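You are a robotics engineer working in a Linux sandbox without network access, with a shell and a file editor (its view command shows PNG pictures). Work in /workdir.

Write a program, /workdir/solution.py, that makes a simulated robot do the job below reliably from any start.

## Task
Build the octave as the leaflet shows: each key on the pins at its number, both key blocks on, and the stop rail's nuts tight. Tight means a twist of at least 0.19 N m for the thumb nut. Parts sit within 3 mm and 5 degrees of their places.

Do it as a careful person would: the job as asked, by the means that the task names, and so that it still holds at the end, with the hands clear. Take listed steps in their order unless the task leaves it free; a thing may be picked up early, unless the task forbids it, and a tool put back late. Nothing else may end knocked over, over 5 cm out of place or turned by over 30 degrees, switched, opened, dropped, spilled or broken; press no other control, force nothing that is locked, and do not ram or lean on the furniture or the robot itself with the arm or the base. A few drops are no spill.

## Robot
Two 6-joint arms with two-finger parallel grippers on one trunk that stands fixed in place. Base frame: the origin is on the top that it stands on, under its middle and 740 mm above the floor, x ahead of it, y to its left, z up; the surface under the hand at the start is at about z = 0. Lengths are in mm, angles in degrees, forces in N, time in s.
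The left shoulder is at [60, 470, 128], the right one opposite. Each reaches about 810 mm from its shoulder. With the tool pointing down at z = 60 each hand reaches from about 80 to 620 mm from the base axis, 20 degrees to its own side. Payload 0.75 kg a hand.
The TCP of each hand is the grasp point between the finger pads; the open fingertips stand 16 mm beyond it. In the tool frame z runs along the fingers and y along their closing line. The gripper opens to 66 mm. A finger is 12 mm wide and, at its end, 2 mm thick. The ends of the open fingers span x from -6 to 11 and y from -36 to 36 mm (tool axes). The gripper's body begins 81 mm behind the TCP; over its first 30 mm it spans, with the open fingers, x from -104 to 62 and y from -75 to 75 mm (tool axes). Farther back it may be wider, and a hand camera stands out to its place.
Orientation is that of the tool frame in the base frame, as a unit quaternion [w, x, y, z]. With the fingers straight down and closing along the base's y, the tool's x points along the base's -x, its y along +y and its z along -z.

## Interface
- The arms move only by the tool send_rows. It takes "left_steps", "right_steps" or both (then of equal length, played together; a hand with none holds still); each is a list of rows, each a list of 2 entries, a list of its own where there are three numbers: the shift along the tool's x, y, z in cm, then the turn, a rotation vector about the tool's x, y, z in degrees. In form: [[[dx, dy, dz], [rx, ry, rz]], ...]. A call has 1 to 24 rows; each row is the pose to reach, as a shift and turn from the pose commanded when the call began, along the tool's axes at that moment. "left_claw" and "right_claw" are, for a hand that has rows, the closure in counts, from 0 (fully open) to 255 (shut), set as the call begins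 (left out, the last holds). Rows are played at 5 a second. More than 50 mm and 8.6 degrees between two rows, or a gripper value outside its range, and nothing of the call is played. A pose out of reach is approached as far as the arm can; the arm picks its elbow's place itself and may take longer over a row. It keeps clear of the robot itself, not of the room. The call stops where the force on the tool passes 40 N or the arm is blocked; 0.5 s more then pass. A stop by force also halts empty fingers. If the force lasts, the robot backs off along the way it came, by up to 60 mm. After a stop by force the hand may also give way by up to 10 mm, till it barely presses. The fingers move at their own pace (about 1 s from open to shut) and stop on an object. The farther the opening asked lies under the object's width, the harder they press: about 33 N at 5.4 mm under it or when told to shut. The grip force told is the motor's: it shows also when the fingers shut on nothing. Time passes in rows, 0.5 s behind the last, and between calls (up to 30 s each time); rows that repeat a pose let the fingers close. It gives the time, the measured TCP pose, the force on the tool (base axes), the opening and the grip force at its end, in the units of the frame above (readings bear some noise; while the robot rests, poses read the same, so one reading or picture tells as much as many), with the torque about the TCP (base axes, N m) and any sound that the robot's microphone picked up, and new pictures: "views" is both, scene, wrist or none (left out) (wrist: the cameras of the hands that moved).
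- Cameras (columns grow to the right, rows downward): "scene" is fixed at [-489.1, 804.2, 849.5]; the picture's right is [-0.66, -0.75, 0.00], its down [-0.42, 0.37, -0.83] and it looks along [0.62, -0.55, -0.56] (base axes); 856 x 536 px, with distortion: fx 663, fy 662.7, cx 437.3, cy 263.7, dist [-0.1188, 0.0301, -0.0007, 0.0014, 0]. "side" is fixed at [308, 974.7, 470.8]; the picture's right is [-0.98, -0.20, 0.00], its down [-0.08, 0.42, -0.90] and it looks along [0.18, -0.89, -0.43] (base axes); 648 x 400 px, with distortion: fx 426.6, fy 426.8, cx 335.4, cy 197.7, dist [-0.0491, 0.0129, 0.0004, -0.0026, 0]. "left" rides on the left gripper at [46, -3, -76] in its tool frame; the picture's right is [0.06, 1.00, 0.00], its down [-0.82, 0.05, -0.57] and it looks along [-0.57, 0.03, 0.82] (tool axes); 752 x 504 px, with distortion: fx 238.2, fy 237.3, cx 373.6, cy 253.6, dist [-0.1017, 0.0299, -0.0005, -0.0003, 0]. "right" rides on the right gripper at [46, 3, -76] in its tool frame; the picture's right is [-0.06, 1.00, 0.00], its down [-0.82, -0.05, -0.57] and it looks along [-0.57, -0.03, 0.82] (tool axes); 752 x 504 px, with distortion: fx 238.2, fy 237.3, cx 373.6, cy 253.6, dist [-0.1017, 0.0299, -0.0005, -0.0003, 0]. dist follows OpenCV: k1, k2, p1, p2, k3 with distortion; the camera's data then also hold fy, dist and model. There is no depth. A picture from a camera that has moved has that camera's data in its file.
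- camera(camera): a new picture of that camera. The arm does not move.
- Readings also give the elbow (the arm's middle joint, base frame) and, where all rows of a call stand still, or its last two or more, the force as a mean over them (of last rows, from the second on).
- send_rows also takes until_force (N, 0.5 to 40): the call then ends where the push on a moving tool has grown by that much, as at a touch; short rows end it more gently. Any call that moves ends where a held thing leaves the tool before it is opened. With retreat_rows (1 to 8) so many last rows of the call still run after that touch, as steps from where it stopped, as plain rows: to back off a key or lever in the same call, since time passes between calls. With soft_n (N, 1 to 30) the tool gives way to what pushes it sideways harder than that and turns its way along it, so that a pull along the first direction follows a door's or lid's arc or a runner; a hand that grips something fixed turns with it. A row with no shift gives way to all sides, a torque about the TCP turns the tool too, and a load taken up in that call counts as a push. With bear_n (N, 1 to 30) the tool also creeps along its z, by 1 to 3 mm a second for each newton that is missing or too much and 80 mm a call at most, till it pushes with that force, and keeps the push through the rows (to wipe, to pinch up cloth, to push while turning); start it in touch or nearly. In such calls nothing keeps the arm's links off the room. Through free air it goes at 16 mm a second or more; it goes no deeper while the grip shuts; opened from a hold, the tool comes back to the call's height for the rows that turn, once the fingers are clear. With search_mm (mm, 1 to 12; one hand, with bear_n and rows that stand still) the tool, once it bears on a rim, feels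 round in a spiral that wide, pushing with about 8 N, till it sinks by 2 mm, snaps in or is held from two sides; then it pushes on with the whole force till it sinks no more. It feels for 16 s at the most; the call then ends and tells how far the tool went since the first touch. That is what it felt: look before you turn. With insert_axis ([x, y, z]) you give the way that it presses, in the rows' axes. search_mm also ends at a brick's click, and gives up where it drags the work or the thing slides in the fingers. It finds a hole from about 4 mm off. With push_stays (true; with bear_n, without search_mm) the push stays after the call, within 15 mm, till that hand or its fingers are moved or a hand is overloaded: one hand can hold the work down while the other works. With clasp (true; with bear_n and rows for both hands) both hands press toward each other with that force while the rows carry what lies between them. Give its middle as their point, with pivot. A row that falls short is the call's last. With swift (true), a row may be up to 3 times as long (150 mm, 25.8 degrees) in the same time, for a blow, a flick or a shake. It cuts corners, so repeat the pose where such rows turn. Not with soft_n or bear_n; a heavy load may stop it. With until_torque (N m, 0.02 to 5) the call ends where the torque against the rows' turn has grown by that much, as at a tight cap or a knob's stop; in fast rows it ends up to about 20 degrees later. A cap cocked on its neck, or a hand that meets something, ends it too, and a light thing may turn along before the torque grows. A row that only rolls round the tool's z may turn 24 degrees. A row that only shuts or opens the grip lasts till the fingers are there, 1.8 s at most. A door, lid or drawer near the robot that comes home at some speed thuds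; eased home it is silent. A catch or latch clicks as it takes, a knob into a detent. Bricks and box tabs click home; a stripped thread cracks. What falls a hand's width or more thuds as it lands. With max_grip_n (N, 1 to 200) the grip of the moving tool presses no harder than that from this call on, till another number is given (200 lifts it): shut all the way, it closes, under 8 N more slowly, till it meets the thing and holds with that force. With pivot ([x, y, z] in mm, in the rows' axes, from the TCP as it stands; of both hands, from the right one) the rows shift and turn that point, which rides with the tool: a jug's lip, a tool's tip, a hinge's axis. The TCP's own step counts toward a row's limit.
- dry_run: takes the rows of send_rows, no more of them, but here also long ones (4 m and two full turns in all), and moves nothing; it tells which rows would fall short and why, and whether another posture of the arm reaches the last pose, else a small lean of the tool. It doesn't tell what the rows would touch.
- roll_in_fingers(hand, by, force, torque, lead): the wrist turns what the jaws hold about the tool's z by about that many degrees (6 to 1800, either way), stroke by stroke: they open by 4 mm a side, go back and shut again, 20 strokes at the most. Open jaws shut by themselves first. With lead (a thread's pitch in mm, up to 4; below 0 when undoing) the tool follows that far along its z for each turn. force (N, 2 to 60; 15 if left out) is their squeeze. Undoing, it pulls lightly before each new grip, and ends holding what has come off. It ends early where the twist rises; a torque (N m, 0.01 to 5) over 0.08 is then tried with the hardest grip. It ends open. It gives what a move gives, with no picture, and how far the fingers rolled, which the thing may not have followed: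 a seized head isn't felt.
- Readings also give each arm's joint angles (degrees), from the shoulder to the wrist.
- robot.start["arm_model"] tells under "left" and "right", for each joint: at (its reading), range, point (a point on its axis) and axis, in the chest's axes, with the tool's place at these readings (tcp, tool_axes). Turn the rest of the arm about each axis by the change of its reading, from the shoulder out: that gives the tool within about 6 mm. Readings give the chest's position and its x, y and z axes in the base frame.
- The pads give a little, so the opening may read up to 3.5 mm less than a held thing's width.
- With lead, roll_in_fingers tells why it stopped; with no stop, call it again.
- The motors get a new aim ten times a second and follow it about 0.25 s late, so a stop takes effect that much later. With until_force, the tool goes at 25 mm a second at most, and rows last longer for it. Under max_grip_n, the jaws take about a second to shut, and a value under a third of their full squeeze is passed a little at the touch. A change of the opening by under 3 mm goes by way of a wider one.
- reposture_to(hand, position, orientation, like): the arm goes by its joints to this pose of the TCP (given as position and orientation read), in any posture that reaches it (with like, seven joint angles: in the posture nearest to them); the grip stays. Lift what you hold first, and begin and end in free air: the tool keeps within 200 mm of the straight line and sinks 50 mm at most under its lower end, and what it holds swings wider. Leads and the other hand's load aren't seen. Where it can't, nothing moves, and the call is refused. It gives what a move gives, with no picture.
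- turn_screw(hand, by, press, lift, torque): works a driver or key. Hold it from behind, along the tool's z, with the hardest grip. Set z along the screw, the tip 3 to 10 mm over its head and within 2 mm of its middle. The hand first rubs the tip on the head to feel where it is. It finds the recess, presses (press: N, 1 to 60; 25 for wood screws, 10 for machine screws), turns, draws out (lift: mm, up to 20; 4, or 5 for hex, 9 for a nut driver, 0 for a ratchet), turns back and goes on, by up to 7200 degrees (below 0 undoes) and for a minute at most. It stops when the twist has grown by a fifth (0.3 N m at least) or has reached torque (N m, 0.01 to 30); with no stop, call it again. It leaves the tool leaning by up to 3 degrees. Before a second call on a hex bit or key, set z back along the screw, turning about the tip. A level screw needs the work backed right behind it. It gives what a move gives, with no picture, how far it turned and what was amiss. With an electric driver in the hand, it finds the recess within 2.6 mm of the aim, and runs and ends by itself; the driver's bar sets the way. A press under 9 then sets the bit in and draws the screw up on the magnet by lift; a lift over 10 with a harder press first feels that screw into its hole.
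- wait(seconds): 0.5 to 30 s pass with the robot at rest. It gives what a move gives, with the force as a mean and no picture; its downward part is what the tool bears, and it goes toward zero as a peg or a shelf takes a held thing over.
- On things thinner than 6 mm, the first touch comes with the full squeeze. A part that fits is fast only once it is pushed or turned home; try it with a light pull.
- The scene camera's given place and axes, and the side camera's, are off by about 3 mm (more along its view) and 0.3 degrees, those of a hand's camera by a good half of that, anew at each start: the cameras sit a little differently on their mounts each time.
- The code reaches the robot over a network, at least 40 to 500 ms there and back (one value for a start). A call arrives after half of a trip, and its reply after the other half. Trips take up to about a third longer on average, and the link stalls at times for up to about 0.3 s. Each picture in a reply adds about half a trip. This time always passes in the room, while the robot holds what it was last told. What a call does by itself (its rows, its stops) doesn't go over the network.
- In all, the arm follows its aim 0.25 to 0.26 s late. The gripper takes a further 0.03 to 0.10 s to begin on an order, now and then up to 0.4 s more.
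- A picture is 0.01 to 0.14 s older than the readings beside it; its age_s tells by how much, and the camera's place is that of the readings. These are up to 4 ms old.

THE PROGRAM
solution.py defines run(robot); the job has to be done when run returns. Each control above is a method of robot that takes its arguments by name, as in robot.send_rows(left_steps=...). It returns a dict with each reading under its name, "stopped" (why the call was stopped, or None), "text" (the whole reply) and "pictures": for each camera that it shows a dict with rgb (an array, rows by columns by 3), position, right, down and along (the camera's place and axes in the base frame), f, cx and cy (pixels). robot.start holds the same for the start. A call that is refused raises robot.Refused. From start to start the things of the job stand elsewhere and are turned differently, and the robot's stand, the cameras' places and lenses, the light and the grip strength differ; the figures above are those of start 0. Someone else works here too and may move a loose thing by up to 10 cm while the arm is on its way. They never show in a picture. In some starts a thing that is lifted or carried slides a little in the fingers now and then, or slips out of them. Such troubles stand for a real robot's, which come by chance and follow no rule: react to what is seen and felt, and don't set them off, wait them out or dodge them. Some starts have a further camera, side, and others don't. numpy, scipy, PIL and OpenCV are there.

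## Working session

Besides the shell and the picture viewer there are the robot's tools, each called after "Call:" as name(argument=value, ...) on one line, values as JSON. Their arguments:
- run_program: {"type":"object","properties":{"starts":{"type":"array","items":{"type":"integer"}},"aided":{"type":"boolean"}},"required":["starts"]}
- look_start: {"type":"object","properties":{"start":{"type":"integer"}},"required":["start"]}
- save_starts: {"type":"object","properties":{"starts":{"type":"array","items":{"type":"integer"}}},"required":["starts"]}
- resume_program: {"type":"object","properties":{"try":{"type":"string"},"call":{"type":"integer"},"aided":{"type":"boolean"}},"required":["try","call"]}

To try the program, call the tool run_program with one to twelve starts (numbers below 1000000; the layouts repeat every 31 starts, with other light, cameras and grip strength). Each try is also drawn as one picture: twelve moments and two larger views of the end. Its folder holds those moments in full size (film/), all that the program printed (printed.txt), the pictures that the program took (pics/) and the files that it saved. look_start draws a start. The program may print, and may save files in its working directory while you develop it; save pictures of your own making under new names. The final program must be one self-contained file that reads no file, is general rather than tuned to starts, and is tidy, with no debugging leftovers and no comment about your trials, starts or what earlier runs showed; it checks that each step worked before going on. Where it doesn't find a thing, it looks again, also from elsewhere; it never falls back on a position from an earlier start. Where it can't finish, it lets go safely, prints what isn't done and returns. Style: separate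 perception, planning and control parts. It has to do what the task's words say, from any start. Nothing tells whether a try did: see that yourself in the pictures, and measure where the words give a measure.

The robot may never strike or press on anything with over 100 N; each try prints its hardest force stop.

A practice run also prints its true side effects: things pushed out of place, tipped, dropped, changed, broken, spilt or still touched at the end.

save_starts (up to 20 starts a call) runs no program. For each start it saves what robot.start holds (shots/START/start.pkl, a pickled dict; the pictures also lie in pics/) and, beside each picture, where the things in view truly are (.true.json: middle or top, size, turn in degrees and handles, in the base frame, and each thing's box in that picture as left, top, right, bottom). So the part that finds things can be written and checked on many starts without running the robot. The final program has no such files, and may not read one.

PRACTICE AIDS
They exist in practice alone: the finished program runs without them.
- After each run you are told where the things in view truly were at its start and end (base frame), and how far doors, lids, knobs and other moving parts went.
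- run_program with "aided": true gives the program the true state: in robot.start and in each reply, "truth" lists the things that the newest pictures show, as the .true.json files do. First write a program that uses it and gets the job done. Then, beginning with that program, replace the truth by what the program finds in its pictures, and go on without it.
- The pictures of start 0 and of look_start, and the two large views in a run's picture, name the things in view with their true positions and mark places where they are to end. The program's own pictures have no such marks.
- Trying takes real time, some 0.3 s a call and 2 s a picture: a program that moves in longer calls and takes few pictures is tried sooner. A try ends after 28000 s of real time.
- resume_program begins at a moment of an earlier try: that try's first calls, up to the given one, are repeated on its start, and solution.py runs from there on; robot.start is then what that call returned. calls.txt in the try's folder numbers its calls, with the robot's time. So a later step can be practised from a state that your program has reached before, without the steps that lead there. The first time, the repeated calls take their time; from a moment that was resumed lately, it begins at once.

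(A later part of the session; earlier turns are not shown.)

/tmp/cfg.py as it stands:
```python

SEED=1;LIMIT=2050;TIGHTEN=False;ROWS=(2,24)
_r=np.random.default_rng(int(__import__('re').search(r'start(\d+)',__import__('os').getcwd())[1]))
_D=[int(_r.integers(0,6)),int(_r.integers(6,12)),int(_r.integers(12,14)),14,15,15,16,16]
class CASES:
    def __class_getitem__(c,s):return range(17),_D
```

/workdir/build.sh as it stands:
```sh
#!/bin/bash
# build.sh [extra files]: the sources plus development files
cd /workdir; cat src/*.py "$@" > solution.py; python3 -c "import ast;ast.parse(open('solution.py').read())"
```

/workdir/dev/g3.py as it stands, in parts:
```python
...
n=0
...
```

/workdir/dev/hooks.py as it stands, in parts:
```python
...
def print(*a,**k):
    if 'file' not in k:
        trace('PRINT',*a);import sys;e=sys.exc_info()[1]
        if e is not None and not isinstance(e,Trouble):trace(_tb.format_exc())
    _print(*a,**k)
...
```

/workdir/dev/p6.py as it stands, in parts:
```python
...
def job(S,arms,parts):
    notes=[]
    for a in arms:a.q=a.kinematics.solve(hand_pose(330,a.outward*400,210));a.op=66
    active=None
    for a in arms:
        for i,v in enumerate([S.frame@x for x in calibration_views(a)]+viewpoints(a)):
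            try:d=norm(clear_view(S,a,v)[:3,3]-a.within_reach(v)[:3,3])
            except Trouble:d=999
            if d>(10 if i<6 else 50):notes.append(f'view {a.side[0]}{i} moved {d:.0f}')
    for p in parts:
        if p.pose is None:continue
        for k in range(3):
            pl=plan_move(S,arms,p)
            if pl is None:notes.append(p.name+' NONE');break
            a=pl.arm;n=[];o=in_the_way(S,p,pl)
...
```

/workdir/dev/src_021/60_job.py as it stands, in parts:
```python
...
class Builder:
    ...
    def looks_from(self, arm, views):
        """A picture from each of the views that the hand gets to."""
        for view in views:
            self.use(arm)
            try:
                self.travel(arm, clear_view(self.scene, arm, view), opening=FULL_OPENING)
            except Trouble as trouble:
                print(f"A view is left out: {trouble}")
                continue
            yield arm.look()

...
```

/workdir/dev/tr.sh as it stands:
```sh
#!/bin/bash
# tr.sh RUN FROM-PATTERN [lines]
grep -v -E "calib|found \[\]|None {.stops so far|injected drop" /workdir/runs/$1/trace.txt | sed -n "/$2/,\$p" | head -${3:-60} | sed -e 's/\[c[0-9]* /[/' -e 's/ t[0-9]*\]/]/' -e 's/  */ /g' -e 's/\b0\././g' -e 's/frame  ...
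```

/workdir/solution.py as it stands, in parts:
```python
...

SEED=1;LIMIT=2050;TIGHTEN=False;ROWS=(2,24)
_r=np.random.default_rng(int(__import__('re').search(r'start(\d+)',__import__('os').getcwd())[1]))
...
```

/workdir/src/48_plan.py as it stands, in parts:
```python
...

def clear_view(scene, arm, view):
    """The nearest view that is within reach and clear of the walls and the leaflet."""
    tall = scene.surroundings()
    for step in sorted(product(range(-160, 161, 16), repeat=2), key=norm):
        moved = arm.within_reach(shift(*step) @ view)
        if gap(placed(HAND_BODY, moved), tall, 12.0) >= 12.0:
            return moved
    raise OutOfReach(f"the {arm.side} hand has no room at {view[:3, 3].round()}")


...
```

```bash
cd /workdir; sed -i 's/clear_view(self.scene, arm, view)/roomy_view(self.scene, arm, view)/' src/60_job.py; sed -i 's/^def clear_view(scene, arm, view)/def roomy_view(scene, arm, view)/' src/48_plan.py; sed -i 's/clear_view(S,a,v)/roomy_view(S,a,v)/' dev/p6.py
cat >> dev/names.py <<'E'
import collections
names=[n.name for n in t.body if isinstance(n,(ast.FunctionDef,ast.ClassDef))]+[m.id for n in t.body if isinstance(n,ast.Assign) for x in n.targets for m in ast.walk(x) if isinstance(m,ast.Name)]
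print('duplicates',[k for k,v in collections.Counter(names).items() if v>1])
for c in t.body:
    if isinstance(c,ast.ClassDef):
        d=[k for k,v in collections.Counter(n.name for n in c.body if isinstance(n,ast.FunctionDef)).items() if v>1]
        if d:print('dup methods',c.name,d)
E
./build.sh; python3 dev/names.py; cat src/60_job.py; cat dev/inject.py
```

```text
undefined set()
unused []
unknown attrs set()
duplicates []
# ----------------------------------------------------------------------------
# Control: the job
# ----------------------------------------------------------------------------

ATTEMPTS = 12
STROKE, RUN_DOWN_STROKES = 240.0, 18
SNUG, TIGHT = 0.1, (0.3, 0.3, 0.25, 0.22, 0.2)
LIGHT_GRIP = 18.0


class Builder:
    """Builds the octave part by part, checking each step in the hands' pictures."""

    def __init__(self, robot):
        self.link = Link(robot)
        walls = Walls()
        self.arms = [Arm(self.link, side, walls) for side in ("left", "right")]
        self.scene = Scene([arm.kinematics.shoulder for arm in self.arms], walls)
        self.active = None
        self.load = None
        self.undone = list(self.scene.parts)

    def run(self):
        self.calibrate()
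        for arm in self.arms[::-1]:
            self.search(arm, viewpoints(arm), [part for part in self.scene.parts if part.side == arm.side])
        while self.undone:
            self.build(self.undone[0])
            del self.undone[0]

    def finish(self):
        """Put down what is held, move the hands clear and tell what is left to do."""
        if self.load:
            self.recover()
        self.park()
        print("Not done: " + ", ".join(part.name for part in self.undone) if self.undone else "The octave is built.")

    # -- getting about

    def use(self, arm):
        """Make room for this arm."""
        if self.active not in (None, arm):
            self.park()
        self.active = arm

    def park(self):
        arm, self.active = self.active, None
        for _ in range(3 if arm else 0):
            try:
                return self.travel(arm, hand_pose(330, arm.outward * 400, 210))
            except Trouble as trouble:
                print(f"On the way aside, {trouble}")

    def travel(self, arm, goal, **options):
        arm.move(*plan_way(self.scene, arm, goal, self.load), speed=160.0 if self.load else 220.0, **options)

    def looks_from(self, arm, views):
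        """A picture from each of the views that the hand gets to."""
        for view in views:
            self.use(arm)
            try:
                self.travel(arm, roomy_view(self.scene, arm, view), opening=FULL_OPENING)
            except Trouble as trouble:
                print(f"A view is left out: {trouble}")
                continue
            yield arm.look()

    # -- looking

    def calibrate(self):
        """Find the frame, and the arms' errors from how their pictures of it have to agree."""
        data = self.link.robot.start["pictures"]["scene"]
        for _ in range(3):
            self.scene.frame = frame_from_afar(Picture(data, camera_pose(data)))
            sightings, misfits = [], []
            for arm in self.arms:
                for picture in self.looks_from(arm, (self.scene.frame @ view for view in calibration_views(arm))):
                    fit = frame_from_above(picture, self.scene.frame)
                    if fit.good(60, 0.7):
                        sightings.append(Sighting(arm, picture, fit))
                        self.scene.frame, misfits = calibrate(self.arms, sightings, self.scene.frame)
            agreeing = [sighting.arm for sighting, misfit in zip(sightings, misfits) if misfit < 2]
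            if all(agreeing.count(arm) >= 4 for arm in self.arms):
                return
            self.park()
            data = self.link.picture("scene")
        raise Trouble("the frame was not found")

    def search(self, arm, views, parts):
        """Look from one view after the other till the parts are found."""
        self.study(arm, self.looks_from(arm, takewhile(lambda _: any(part.pose is None for part in parts), views)))

    def study(self, arm, pictures):
        """Find the missing parts that stand on the table in these pictures, looking closer where needed."""
        hints, examined = [], []
        for picture in pictures:
            hints += self.scene.discover(picture)
            for shape, place in hints:
                if all(norm(place[:2, 3] - other[:2, 3]) > 20 for other in examined) and self.examine(arm, shape, place):
                    examined.append(place)

    def examine(self, arm, shape, place):
        """Look closer at what may be a part; returns whether the hand got a view of it."""
        pictures = []
        for picture in islice(self.looks_from(arm, close_views(self.scene, arm, shape, place)), 4):
            pictures.append(picture)
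            if self.scene.examine(shape, place, pictures):
                break
        return bool(pictures)

    def look_over(self, part, attempt):
        """See what has become of a part that was lost, and of the things round it."""
        scene, arm = self.scene, self.arms_for(part)[0]
        pictures = list(self.looks_from(arm, overviews(scene, arm, part, attempt)))
        wanted = [other for other in scene.loose() if other is part or other.pose is not None]
        scene.review(pictures)
        self.study(arm, takewhile(lambda _: any(other.pose is None for other in wanted), pictures))
        if pictures:
            scene.find_fallen([other for other in wanted if other.pose is None], pictures)

    def arms_for(self, part):
        """Both arms, first the one on whose side the part is likely to be."""
        on_left = part.side == "left" if part.lost_at is None else part.lost_at[1, 3] > self.scene.frame[1, 3]
        return self.arms if on_left else self.arms[::-1]

    def locate(self, part):
        """Look where the part was lost, and then all round, nearest first, till it is found."""
        haunts = self.scene.haunts(part)
        for attempt, arm in enumerate(self.arms_for(part) * 2):
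            for place in takewhile(lambda _: part.pose is None, haunts):
                part.lost_at = place
                self.look_over(part, attempt)
            self.search(arm, viewpoints(arm, *haunts[:1]), [part])
        if part.pose is None:
            raise Trouble(f"{part.name} was not found")

    def observe_load(self):
        """One picture of the held part and the frame; returns the part's pose in the frame."""
        load, scene = self.load, self.scene
        picture = load.arm.look()
        if not (load.is_held() and scene.track_load(load, picture)):
            raise Trouble(f"{load.part.name} is not in the hand")
        held = picture.tool @ load.in_hand
        if not scene.find_frame(picture, load.part.shape.body(held)):
            raise Trouble("the frame is not in sight")
        return inv(scene.frame) @ held

    # -- the steps

    def build(self, part):
        for _ in range(ATTEMPTS):
            if part.seat is None:
                self.locate(part)
                if part.shape is NUT:
                    self.scene.take_as_seated(part, part.pose)
            try:
                if part.seat is None:
                    self.bring(part)
                if part.seat is not None:
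                    if part.shape is NUT:
                        self.tighten(part)
                    return self.check_seat(part)
            except Trouble as trouble:
                print(f"{part.name}: {trouble}")
                self.recover()
        raise Trouble(f"{part.name} could not be put on")

    def bring(self, part):
        """Put the part on its seat or, if no hand can do that in one go, where it is better to be had.
        A part that is in the way is moved first."""
        scene = self.scene
        plan = plan_move(scene, self.arms, part)
        other = in_the_way(scene, part, plan)
        clearing = other and (plan_righting if quarter_turns(other.pose) else plan_fetch)(scene, self.arms, other)
        if clearing:
            part, plan = other, clearing
        if plan is None:
            part.pose = None
            raise Trouble("it is out of reach")
        try:
            self.carry_out(plan, part)
        except OutOfReach:
            target = plan.spot if plan.seat is None else scene.frame @ plan.seat
            part.dead_ends += [plan.source @ plan.grip, target @ plan.grip]
            raise

    def carry_out(self, plan, part):
        part.pose = plan.source
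        self.use(plan.arm)
        self.grasp(plan.arm, part, plan.grip)
        if plan.slide:
            return self.put_down(plan.spot)
        self.take_up()
        if plan.seat is not None:
            return self.seat(plan.seat)
        self.set_down(plan.spot)
        if part.number and quarter_turns(plan.source) and not quarter_turns(plan.spot):
            part.pose = None  # only now can its number be read
            self.scene.falls.append((part, plan.source))

    def recover(self):
        """After a failed step, get the hand empty and clear."""
        for _ in range(3 if self.active else 0):
            try:
                return self.free_hand(self.active, self.load)
            except Trouble as trouble:
                print(f"In freeing the hand, {trouble}")

    def free_hand(self, arm, load):
        if load and load.is_held() and load.part.seat is None:
            self.lift(arm, 50)
            return self.set_down(resting_place(self.scene, load))
        if load and load.part.seat is None:
            load.part.lost_at = arm.tool() @ load.in_hand
            self.scene.falls.append((load.part, load.part.lost_at))
            self.scene.take_as_seated(load.part, load.part.lost_at)
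        self.load = None
        arm.grip(max(arm.opening(), load.width if load else 0.0) + RELEASE_CLEARANCE)
        self.lift(arm, 50)

    def lift(self, arm, height):
        tool = arm.tool()
        arm.move(arm.within_reach(shift(z=height / 2) @ tool), arm.within_reach(shift(z=height) @ tool), speed=100)

    def grasp(self, arm, part, grip):
        width = part.width_in(grip)
        self.travel(arm, hovering(part.pose, grip), opening=width + PICK_CLEARANCE)
        for _ in range(3):
            before = part.pose
            if not self.scene.track(part, arm.look()):
                part.pose = None
                raise Trouble("it is not where it was seen")
            if part.pose[:3, 2] @ before[:3, 2] < 0:
                raise Trouble("it lies the other way up")
            if norm(apply(part.pose, grip[:3, 3]) - apply(before, grip[:3, 3])) < 4:
                break
            arm.move(hovering(part.pose, grip))
        placement, part.pose = part.pose, None
        opening = pick_opening(placement @ grip, width, self.scene.obstacles(but=part))[1]
        if opening < width + PICK_CLEARANCE:
            arm.grip(opening)
        arm.move(placement @ grip, speed=60)
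        if abs(arm.grip(0) - width) > 4.5:
            raise Trouble("the fingers did not close on it")
        self.load = Load(arm, part, grip, inv(arm.tool()) @ placement)
        self.load.in_hand[1, 3] = inv(grip)[1, 3]

    def check_load(self):
        """Make sure that the part is still in the hand; in a plain grip, a picture also tells how it has slid."""
        load = self.load
        if not load.is_held():
            raise Trouble(f"{load.part.name} is not in the hand")
        if is_plain(load.grip):
            self.scene.track_load(load, load.arm.look())

    def take_up(self):
        self.load.arm.move(*way_up(self.scene, self.load), speed=80)
        self.check_load()

    def set_down(self, spot):
        self.travel(self.load.arm, self.load.tool_for(shift(z=20) @ spot))
        self.check_load()
        self.put_down(spot)

    def put_down(self, spot):
        """Bring the held part straight to a spot, and leave it there."""
        load = self.load
        load.arm.move(load.tool_for(shift(z=0.5) @ spot), speed=40, contact=True)
        self.let_go(PICK_CLEARANCE if stands_plainly(spot) else RELEASE_CLEARANCE)
        load.part.seen_at(load.part.settled(spot))
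        load.arm.move(hovering(load.arm.tool() @ inv(load.grip), load.grip), speed=80)

    def let_go(self, clearance):
        self.load.arm.grip(self.load.width + clearance)
        self.load = None

    def align(self, seat, height):
        """Bring the held part right over its seat, at this height."""
        load = self.load
        target = over_seat(load.part, seat, height)
        for attempt in range(10):
            load.arm.move(load.tool_for(self.scene.frame @ target), speed=50)
            error = to_twist(inv(target) @ self.observe_load())
            if (np.abs(error[[0, 1, 5]]) < load.part.play * (1 + 0.1 * attempt)).all() and norm(error[3:5]) < 0.8:
                return
        raise Trouble("it could not be aligned with its pins")

    def lower(self, seat, height, way=()):
        """Lower the held part to this height over its seat, by the given way or else straight;
        returns whether it got there."""
        load = self.load
        target = over_seat(load.part, seat, height)
        goals = [load.tool_for(self.scene.frame @ step) for step in (*way, target)]
        load.arm.move(*goals, speed=30, contact=True)
        error = to_twist(inv(target) @ self.observe_load())
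        return error[2] < 3.0 and norm(error[3:5]) < 1.5

    def seat(self, seat):
        load, scene = self.load, self.scene
        arm, part = load.arm, load.part
        clear = max(part.entry + 12, STUD_TOP + 6 - seat[2, 3])
        self.travel(arm, arm.within_reach(load.tool_for(scene.frame @ shift(z=clear) @ seat)))
        self.observe_load()
        if part.shape is BLOCK:
            self.align(seat, 44)
        for attempt in range(5):
            self.align(seat, part.entry + 3.5)
            first, *further = stages(scene, part, seat, inv(load.in_hand))
            seek = attempt > 0 or part.shape in (RAIL, NUT)
            way = seeking_way(part, seat, part.entry + 1, part.entry - 5) if seek else ()
            if self.lower(seat, first, way) and all(self.lower(seat, height) for height in further):
                scene.set_seat(part, seat)
                if part.shape is NUT:
                    arm.roll(np.clip(STROKE / 2 - arm.wrist(), 0, STROKE), 11, until_torque=SNUG)
                return self.let_go(RELEASE_CLEARANCE)
        raise Trouble("it does not go onto its pins")

    def tighten(self, nut):
        """Run the nut down with a light grip till it is snug, and turn it tight with the hardest one."""
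        for _ in range(RUN_DOWN_STROKES):
            if self.stroke(nut, STROKE, 11, SNUG, LIGHT_GRIP):
                if any(self.stroke(nut, 110 * torque + 3, 3, torque, FULL_GRIP) for torque in TIGHT):
                    return self.active.grip(nut.width + 10)
        raise Trouble("it does not get tight")

    def stroke(self, nut, degrees, step, torque, force):
        """Take the nut anew and turn it on; returns whether the twist reached that torque."""
        arm, scene = self.active, self.scene
        arm.grip(nut.width + 10)
        arm.roll(-STROKE / 2 - arm.wrist())
        placement = scene.find_seated(nut, [arm.look()])
        if placement is None:
            scene.set_seat(nut, None)
            raise Trouble("it is not on its stud")
        fingertips = max(placement[2, 3], NUT_SEAT) + 4.5
        arm.move(hand_pose(*placement[:2, 3], fingertips + 16, yaw_of(arm.tool()) + 180), speed=30)
        if abs(arm.grip(0, force) - nut.width) > 4.5:
            raise Trouble("the fingers did not close on it")
        return arm.roll(degrees, step, until_torque=torque)

    def check_seat(self, part):
        """Look at the part from where the hand let go and, unless that shows it in place, from the front too."""
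        arm, scene = self.active, self.scene
        self.lift(arm, 50)
        pictures, placement = [], None
        for picture in chain([arm.look()], self.looks_from(arm, inspection_views(scene, arm, part))):
            pictures.append(picture)
            placement = scene.find_seated(part, pictures)
            if scene.in_place(part, placement) and (part.shape is not RAIL or len(pictures) > 1):
                return
        scene.set_seat(part, None)
        if placement is not None:
            part.seen_at(placement)
        raise Trouble("it does not sit right")


def run(robot):
    builder = Builder(robot)
    try:
        builder.run()
    except Exception as trouble:
        print(f"Stopped: {trouble}")
    builder.finish()


# ---- experiment: injected drops; carries on after failures ----
import os as _os,re as _re
_START=int(_re.search(r'start(\d+)',_os.getcwd())[1]);_RNG=np.random.default_rng(_START+SEED)
_ARMED=[None];ATTEMPTS=8
class _Over(BaseException):pass
_take=Builder.take_up
def _tu(self):
    _take(self);_ARMED[0]=None
    if self.load.part in _TODROP and is_plain(self.load.grip):_TODROP.remove(self.load.part);_ARMED[0]=int(_RNG.integers(*ROWS))
Builder.take_up=_tu
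_send=Arm._send
def _s(self,twists,options):
    b=_B[0]
    if self.link.readings['t']>LIMIT and not b.load:raise _Over
    if _ARMED[0] is None or not b.load:return _send(self,twists,options)
    n=len(twists);last=np.abs(twists[-1]-twists[max(0,n-3)]).max()<3
    if n<7:return _send(self,twists,options)
    if _ARMED[0]>=n-2 and not last:
        _ARMED[0]-=n;return _send(self,twists,options)
    k=int(np.clip(_ARMED[0],1,n-5));_ARMED[0]=None
    aims=[self.aim@from_twist(t) for t in twists]
    st=_send(self,twists[:k],options)
    if st:return st
    where=self.tool()@b.load.in_hand
    st=self.play(aims[k:k+2],b.load.width+5)
    if not st:self.grip(0)
    note('drop',part=b.scene.parts.index(b.load.part),where=where,pic=_N[0]);trace('INJECT',b.load.part.name,_xy(where),self.opening())
    return 'injected drop'
Arm._send=_s
_TODROP=[]
def _run4(self):
    S=self.scene;P=S.parts
    todo,drops=CASES[_START];_TODROP.extend(P[i] for i in drops)
    if not TIGHTEN:
        Builder.tighten=lambda s,n:(s.stroke(n,STROKE,11,SNUG,LIGHT_GRIP),s.active.grip(40));ip=Scene.in_place;Scene.in_place=lambda s,p,T:T is not None if p.shape is NUT else ip(s,p,T)
    try:
        self.calibrate()
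        for arm in self.arms[::-1]:
            self.search(arm, viewpoints(arm), [part for part in P if part.side == arm.side])
        for part in [P[i] for i in todo]:
            try:self.build(part);self.undone.remove(part)
            except Exception as t:
                print('GAVE UP',t)
                if self.load:return
    except _Over:trace('TIME')
    Arm._send=_send
Builder.run=_run4
_loc=Builder.locate
def _locate(self,part):
    if part.lost_at is None:return _loc(self,part)
    haunts=self.scene.haunts(part)
    for attempt in (0,1):
        for place in takewhile(lambda _: part.pose is None, haunts[:2]):
            part.lost_at=place;self.look_over(part,attempt)
        arm=self.arms_for(part)[0]
        if not attempt:self.search(arm,viewpoints(arm,haunts[0])[:3],[part])
    if part.pose is None:raise Trouble('not found')
Builder.locate=_locate
```

```bash
cd /workdir; cp /tmp/cfg.py /tmp/cfg_full.py; cat > /tmp/cfg_s.py <<'E'

SEED=1;LIMIT=330;TIGHTEN=False;ROWS=(2,24)
CASES={122:([0,1],[0]),123:([12],[12]),124:([14,15],[15])}
E
./build.sh dev/hooks.py /tmp/cfg_s.py dev/inject.py
```

```text
(no output)
```

Call:
run_program(starts=[122,123,124], aided=true)

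```text
start 122: the program ran to its end; ended at 305 s after 123 calls; force stops 0; side effects: none; picture: runs/022_start122/film.png
truly, at the start (base frame, mm): octave frame middle [369.0, -52.0, 41.0], turned -92.0 degrees; loose natural key middle [379.0, 133.0, 19.0], turned -89.0 degrees; loose sharp key middle [393.0, 177.0, 19.0], turned -93.0 degrees; loose natural key middle [385.0, 217.0, 19.0], turned -90.0 degrees; loose sharp key middle [453.0, 260.0, 19.0], turned -91.0 degrees; loose natural key middle [375.0, 303.0, 19.0], turned -90.0 degrees; loose natural key middle [383.0, 344.0, 19.0], turned -91.0 degrees; loose sharp key middle [404.0, -212.0, 19.0], turned -91.0 degrees; loose natural key middle [369.0, -256.0, 19.0], turned -88.0 degrees; loose sharp key middle [412.0, -299.0, 19.0], turned -90.0 degrees; loose natural key middle [392.0, -347.0, 19.0], turned -91.0 degrees; loose sharp key middle [410.0, -385.0, 19.0], turned -90.0 degrees; loose natural key middle [389.0, -429.0, 19.0], turned -91.0 degrees; key block middle [334.0, 457.0, 24.0], turned -164.0 degrees; key block middle [277.0, -512.0, 24.0], turned -118.0 degrees; key stop rail middle [583.0, 436.0, 6.0], turned 158.0 degrees
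truly, at the end (base frame, mm): octave frame middle [369.0, -52.0, 41.0], turned -92.0 degrees; loose natural key middle [379.0, 133.0, 19.0], turned -89.0 degrees; loose sharp key middle [385.0, 9.0, 50.0], turned -92.0 degrees; loose natural key middle [385.0, 217.0, 19.0], turned -90.0 degrees; loose sharp key middle [453.0, 260.0, 19.0], turned -91.0 degrees; loose natural key middle [360.0, 18.0, 50.0], turned -92.0 degrees; loose natural key middle [383.0, 344.0, 19.0], turned -91.0 degrees; loose sharp key middle [404.0, -212.0, 19.0], turned -91.0 degrees; loose natural key middle [369.0, -256.0, 19.0], turned -88.0 degrees; loose sharp key middle [412.0, -299.0, 19.0], turned -90.0 degrees; loose natural key middle [392.0, -347.0, 19.0], turned -91.0 degrees; loose sharp key middle [410.0, -385.0, 19.0], turned -90.0 degrees; loose natural key middle [389.0, -429.0, 19.0], turned -91.0 degrees; key block middle [334.0, 457.0, 24.0], turned -164.0 degrees; key block middle [277.0, -512.0, 24.0], turned -118.0 degrees; key stop rail middle [583.0, 436.0, 6.0], turned 158.0 degrees
key 1: the left hand was stopped: injected drop
Not done: key 3, key 4, key 5, key 6, key 7, key 8, key 9, key 10, key 11, key 12, left key block, right key block, stop rail, right thumb nut, left thumb nut

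start 123: the program ran to its end; ended at 293 s after 114 calls; force stops 0; side effects: none; picture: runs/022_start123/film.png
truly, at the start (base frame, mm): octave frame middle [391.0, -52.0, 41.0], turned -88.0 degrees; loose natural key middle [393.0, 122.0, 19.0], turned -95.0 degrees; loose sharp key middle [390.0, 180.0, 19.0], turned -89.0 degrees; loose natural key middle [385.0, 217.0, 19.0], turned -90.0 degrees; loose sharp key middle [416.0, 257.0, 19.0], turned -92.0 degrees; loose natural key middle [288.0, 306.0, 19.0], turned -89.0 degrees; loose natural key middle [289.0, 384.0, 19.0], turned -90.0 degrees; loose sharp key middle [434.0, -213.0, 19.0], turned -90.0 degrees; loose natural key middle [343.0, -256.0, 19.0], turned -89.0 degrees; loose sharp key middle [412.0, -299.0, 19.0], turned -90.0 degrees; loose natural key middle [364.0, -335.0, 19.0], turned -90.0 degrees; loose sharp key middle [425.0, -384.0, 19.0], turned -88.0 degrees; loose natural key middle [453.0, -430.0, 19.0], turned -90.0 degrees; key block middle [297.0, 514.0, 24.0], turned 178.0 degrees; key block middle [322.0, -547.0, 24.0], turned 141.0 degrees; key stop rail middle [646.0, 364.0, 6.0], turned -152.0 degrees
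truly, at the end (base frame, mm): octave frame middle [391.0, -52.0, 41.0], turned -88.0 degrees; loose natural key middle [376.0, 457.0, 19.0], turned 92.0 degrees; loose sharp key middle [390.0, 180.0, 19.0], turned -89.0 degrees; loose natural key middle [385.0, 217.0, 19.0], turned -90.0 degrees; loose sharp key middle [416.0, 257.0, 19.0], turned -92.0 degrees; loose natural key middle [288.0, 306.0, 19.0], turned -89.0 degrees; loose natural key middle [289.0, 384.0, 19.0], turned -90.0 degrees; loose sharp key middle [434.0, -213.0, 19.0], turned -90.0 degrees; loose natural key middle [343.0, -256.0, 19.0], turned -89.0 degrees; loose sharp key middle [412.0, -299.0, 19.0], turned -90.0 degrees; loose natural key middle [364.0, -335.0, 19.0], turned -90.0 degrees; loose sharp key middle [425.0, -384.0, 19.0], turned -88.0 degrees; loose natural key middle [453.0, -430.0, 19.0], turned -90.0 degrees; key block middle [283.0, 47.0, 42.0], turned -88.0 degrees; key block middle [322.0, -547.0, 24.0], turned 141.0 degrees; key stop rail middle [646.0, 364.0, 6.0], turned -152.0 degrees
left key block: the left hand was stopped: injected drop
Not done: key 1, key 2, key 3, key 4, key 5, key 6, key 7, key 8, key 9, key 10, key 11, key 12, right key block, stop rail, right thumb nut, left thumb nut

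start 124: the program ran to its end; ended at 371 s after 131 calls; force stops 0; side effects: none; picture: runs/022_start124/film.png
truly, at the start (base frame, mm): octave frame middle [377.0, -60.0, 41.0], turned -90.0 degrees; loose natural key middle [324.0, 114.0, 19.0], turned -89.0 degrees; loose sharp key middle [398.0, 168.0, 19.0], turned -91.0 degrees; loose natural key middle [356.0, 214.0, 19.0], turned -91.0 degrees; loose sharp key middle [422.0, 260.0, 19.0], turned -92.0 degrees; loose natural key middle [391.0, 298.0, 19.0], turned -90.0 degrees; loose natural key middle [548.0, 361.0, 19.0], turned -94.0 degrees; loose sharp key middle [414.0, -213.0, 19.0], turned -90.0 degrees; loose natural key middle [384.0, -249.0, 19.0], turned -90.0 degrees; loose sharp key middle [434.0, -290.0, 19.0], turned -88.0 degrees; loose natural key middle [312.0, -337.0, 19.0], turned -91.0 degrees; loose sharp key middle [440.0, -386.0, 19.0], turned -86.0 degrees; loose natural key middle [387.0, -430.0, 19.0], turned -90.0 degrees; key block middle [322.0, 465.0, 24.0], turned 9.0 degrees; key block middle [227.0, -525.0, 24.0], turned 36.0 degrees; key stop rail middle [568.0, 479.0, 6.0], turned -20.0 degrees
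truly, at the end (base frame, mm): octave frame middle [377.0, -60.0, 41.0], turned -90.0 degrees; loose natural key middle [324.0, 114.0, 19.0], turned -89.0 degrees; loose sharp key middle [398.0, 168.0, 19.0], turned -91.0 degrees; loose natural key middle [356.0, 214.0, 19.0], turned -91.0 degrees; loose sharp key middle [422.0, 260.0, 19.0], turned -92.0 degrees; loose natural key middle [391.0, 298.0, 19.0], turned -90.0 degrees; loose natural key middle [548.0, 361.0, 19.0], turned -94.0 degrees; loose sharp key middle [414.0, -213.0, 19.0], turned -90.0 degrees; loose natural key middle [384.0, -249.0, 19.0], turned -90.0 degrees; loose sharp key middle [434.0, -290.0, 19.0], turned -88.0 degrees; loose natural key middle [312.0, -337.0, 19.0], turned -91.0 degrees; loose sharp key middle [440.0, -380.0, 19.0], turned -89.0 degrees; loose natural key middle [436.0, -484.0, 19.0], turned -90.0 degrees; key block middle [322.0, 465.0, 24.0], turned 9.0 degrees; key block middle [227.0, -525.0, 24.0], turned 36.0 degrees; key stop rail middle [360.0, -61.0, 64.0], turned -90.0 degrees
right thumb nut: the right hand was stopped: injected drop
Not done: key 1, key 2, key 3, key 4, key 5, key 6, key 7, key 8, key 9, key 10, key 11, key 12, left key block, right key block, right thumb nut, left thumb nut
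```

```bash
cd /workdir; dev/tr.sh 022 'INJECT|FALLEN|IN THE WAY|ASIDE|PRINT|TIME|review|plan|=====' 30 170
```

```text
grep: /workdir/runs/022/trace.txt: No such file or directory
```

```bash
cd /workdir; cat dev/tr.sh; for s in 123 124; do grep -E 'INJECT|FALLEN|IN THE WAY|ASIDE|PRINT|TIME|review|plan|=====|grasped|put_down' runs/022_start$s/trace.txt | cut -c1-170 | head -30; done
```

```text
#!/bin/bash
# tr.sh RUN FROM-PATTERN [lines]
grep -v -E "calib|found \[\]|None {.stops so far|injected drop" /workdir/runs/$1/trace.txt | sed -n "/$2/,\$p" | head -${3:-60} | sed -e 's/\[c[0-9]* /[/' -e 's/ t[0-9]*\]/]/' -e 's/  */ /g' -e 's/\b0\././g' -e 's/frame True//' -e 's/True/T/g' | cut -c1-${4:-150}
[c52 p21 t152] ===== left key block [293.5, 511.9, 0.3, -91.0]
[c52 p21 t152] plan ('left', 0.0, 'x0 z37.0 cam180 zdir[ 0.  0. -1.]', None)
[c56 p22 t163] grasped 39.3 40
[c61 p23 t172] INJECT left key block [279.4, 79.7, 99.0, -3.9] 0.0
[c61 p23 t172] PRINT left key block: the left hand was stopped: injected drop
[c73 p28 t192] review []
[c73 p28 t192] FALLEN left key block 5 [274.9, 79.9, 12.9, 0.5, 'r-44p1'] true [('key block', [281.0, 99.0, 31.0], 46, -90.0), ('tural key', [393.0, 123.0, 19.0], 0, -95.
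[c73 p28 t192] plan ('left', 18.5, 'x12 z37.0 cam180 zdir[ 0.17  0.   -0.98]', None)
[c73 p28 t192] IN THE WAY key 6
[c78 p29 t233] grasped 11.4 13
[c78 p29 t233] ASIDE [0.57 5.97]
[c83 p31 t246] put_down [360.0, 450.0, 0.0, -177.8] 11.4
[c86 p31 t252] plan ('left', 1.1, 'x0 z37.0 cam180 zdir[ 0.  0. -1.]', None)
[c92 p33 t264] grasped 39.6 40
[c92 p33 t264] ASIDE [0.02 3.  ]
[c114 p43 t293] PRINT Not done: key 1, key 2, key 3, key 4, key 5, key 6, key 7, key 8, key 9, key 10, key 11, key 12, right key block, stop rail, right thumb nut, left t
[c57 p21 t170] ===== stop rail [568.3, 483.1, -0.8, 160.4]
[c57 p21 t170] plan ('left', 0.0, 'x-55 z3.2 cam180 zdir[ 0.17  0.   -0.98]', None)
[c61 p22 t179] grasped 13.0 14
[c91 p35 t228] ===== right thumb nut [436.0, -552.0, 3.0, -0.0]
[c91 p35 t228] plan ('right', 5.8, 'x-2 z6.2 cam180 zdir[-0.5   0.   -0.87]', [180.0, -240.0, 0.0, 135.0])
[c97 p36 t249] grasped 23.9 26
[c102 p37 t258] INJECT right thumb nut [319.1, -409.8, 99.6, 110.4] 0.0
[c102 p37 t258] PRINT right thumb nut: the right hand was stopped: injected drop
[c117 p43 t281] review [('key 11', [429.1, -378.6, -1.5, 1.3])]
[c117 p43 t281] FALLEN right thumb nut 6 [320.7, -407.0, 14.1, 6.1, 'r179p-2'] true [('tural key', [312.0, -337.0, 19.0], 0, -91.0), ('tural key', [387.0, -433.0, 19.0], 
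[c117 p43 t281] plan ('right', 38.5, 'x0 z9.3 cam90 zdir[ 0. -0.  1.]', [420.0, -480.0, 14.0, 6.1, 'r180p-0'])
[c117 p43 t281] IN THE WAY key 8
[c121 p44 t319] grasped 11.5 13
[c125 p46 t324] put_down [450.0, -480.0, 0.0, 0.5] 11.5
[c128 p46 t329] plan ('right', 19.1, 'x-0 z9.1 cam-90 zdir[-0.   -0.5   0.87]', [443.1, -540.7, 14.6, 96.1, 'r100p-0'])
[c130 p47 t364] TIME
[c131 p47 t371] PRINT Not done: key 1, key 2, key 3, key 4, key 5, key 6, key 7, key 8, key 9, key 10, key 11, key 12, left key block, right key block, right thumb nut, l
```

```bash
cd /workdir; sed -i 's/LIMIT=2050/LIMIT=2000/' /tmp/cfg_full.py; cp /tmp/cfg_full.py dev/cfg_full.py; ./build.sh dev/hooks.py /tmp/cfg_full.py dev/inject.py; rm -rf dev/src_023; cp -r src dev/src_023
```

```text
(no output)
```

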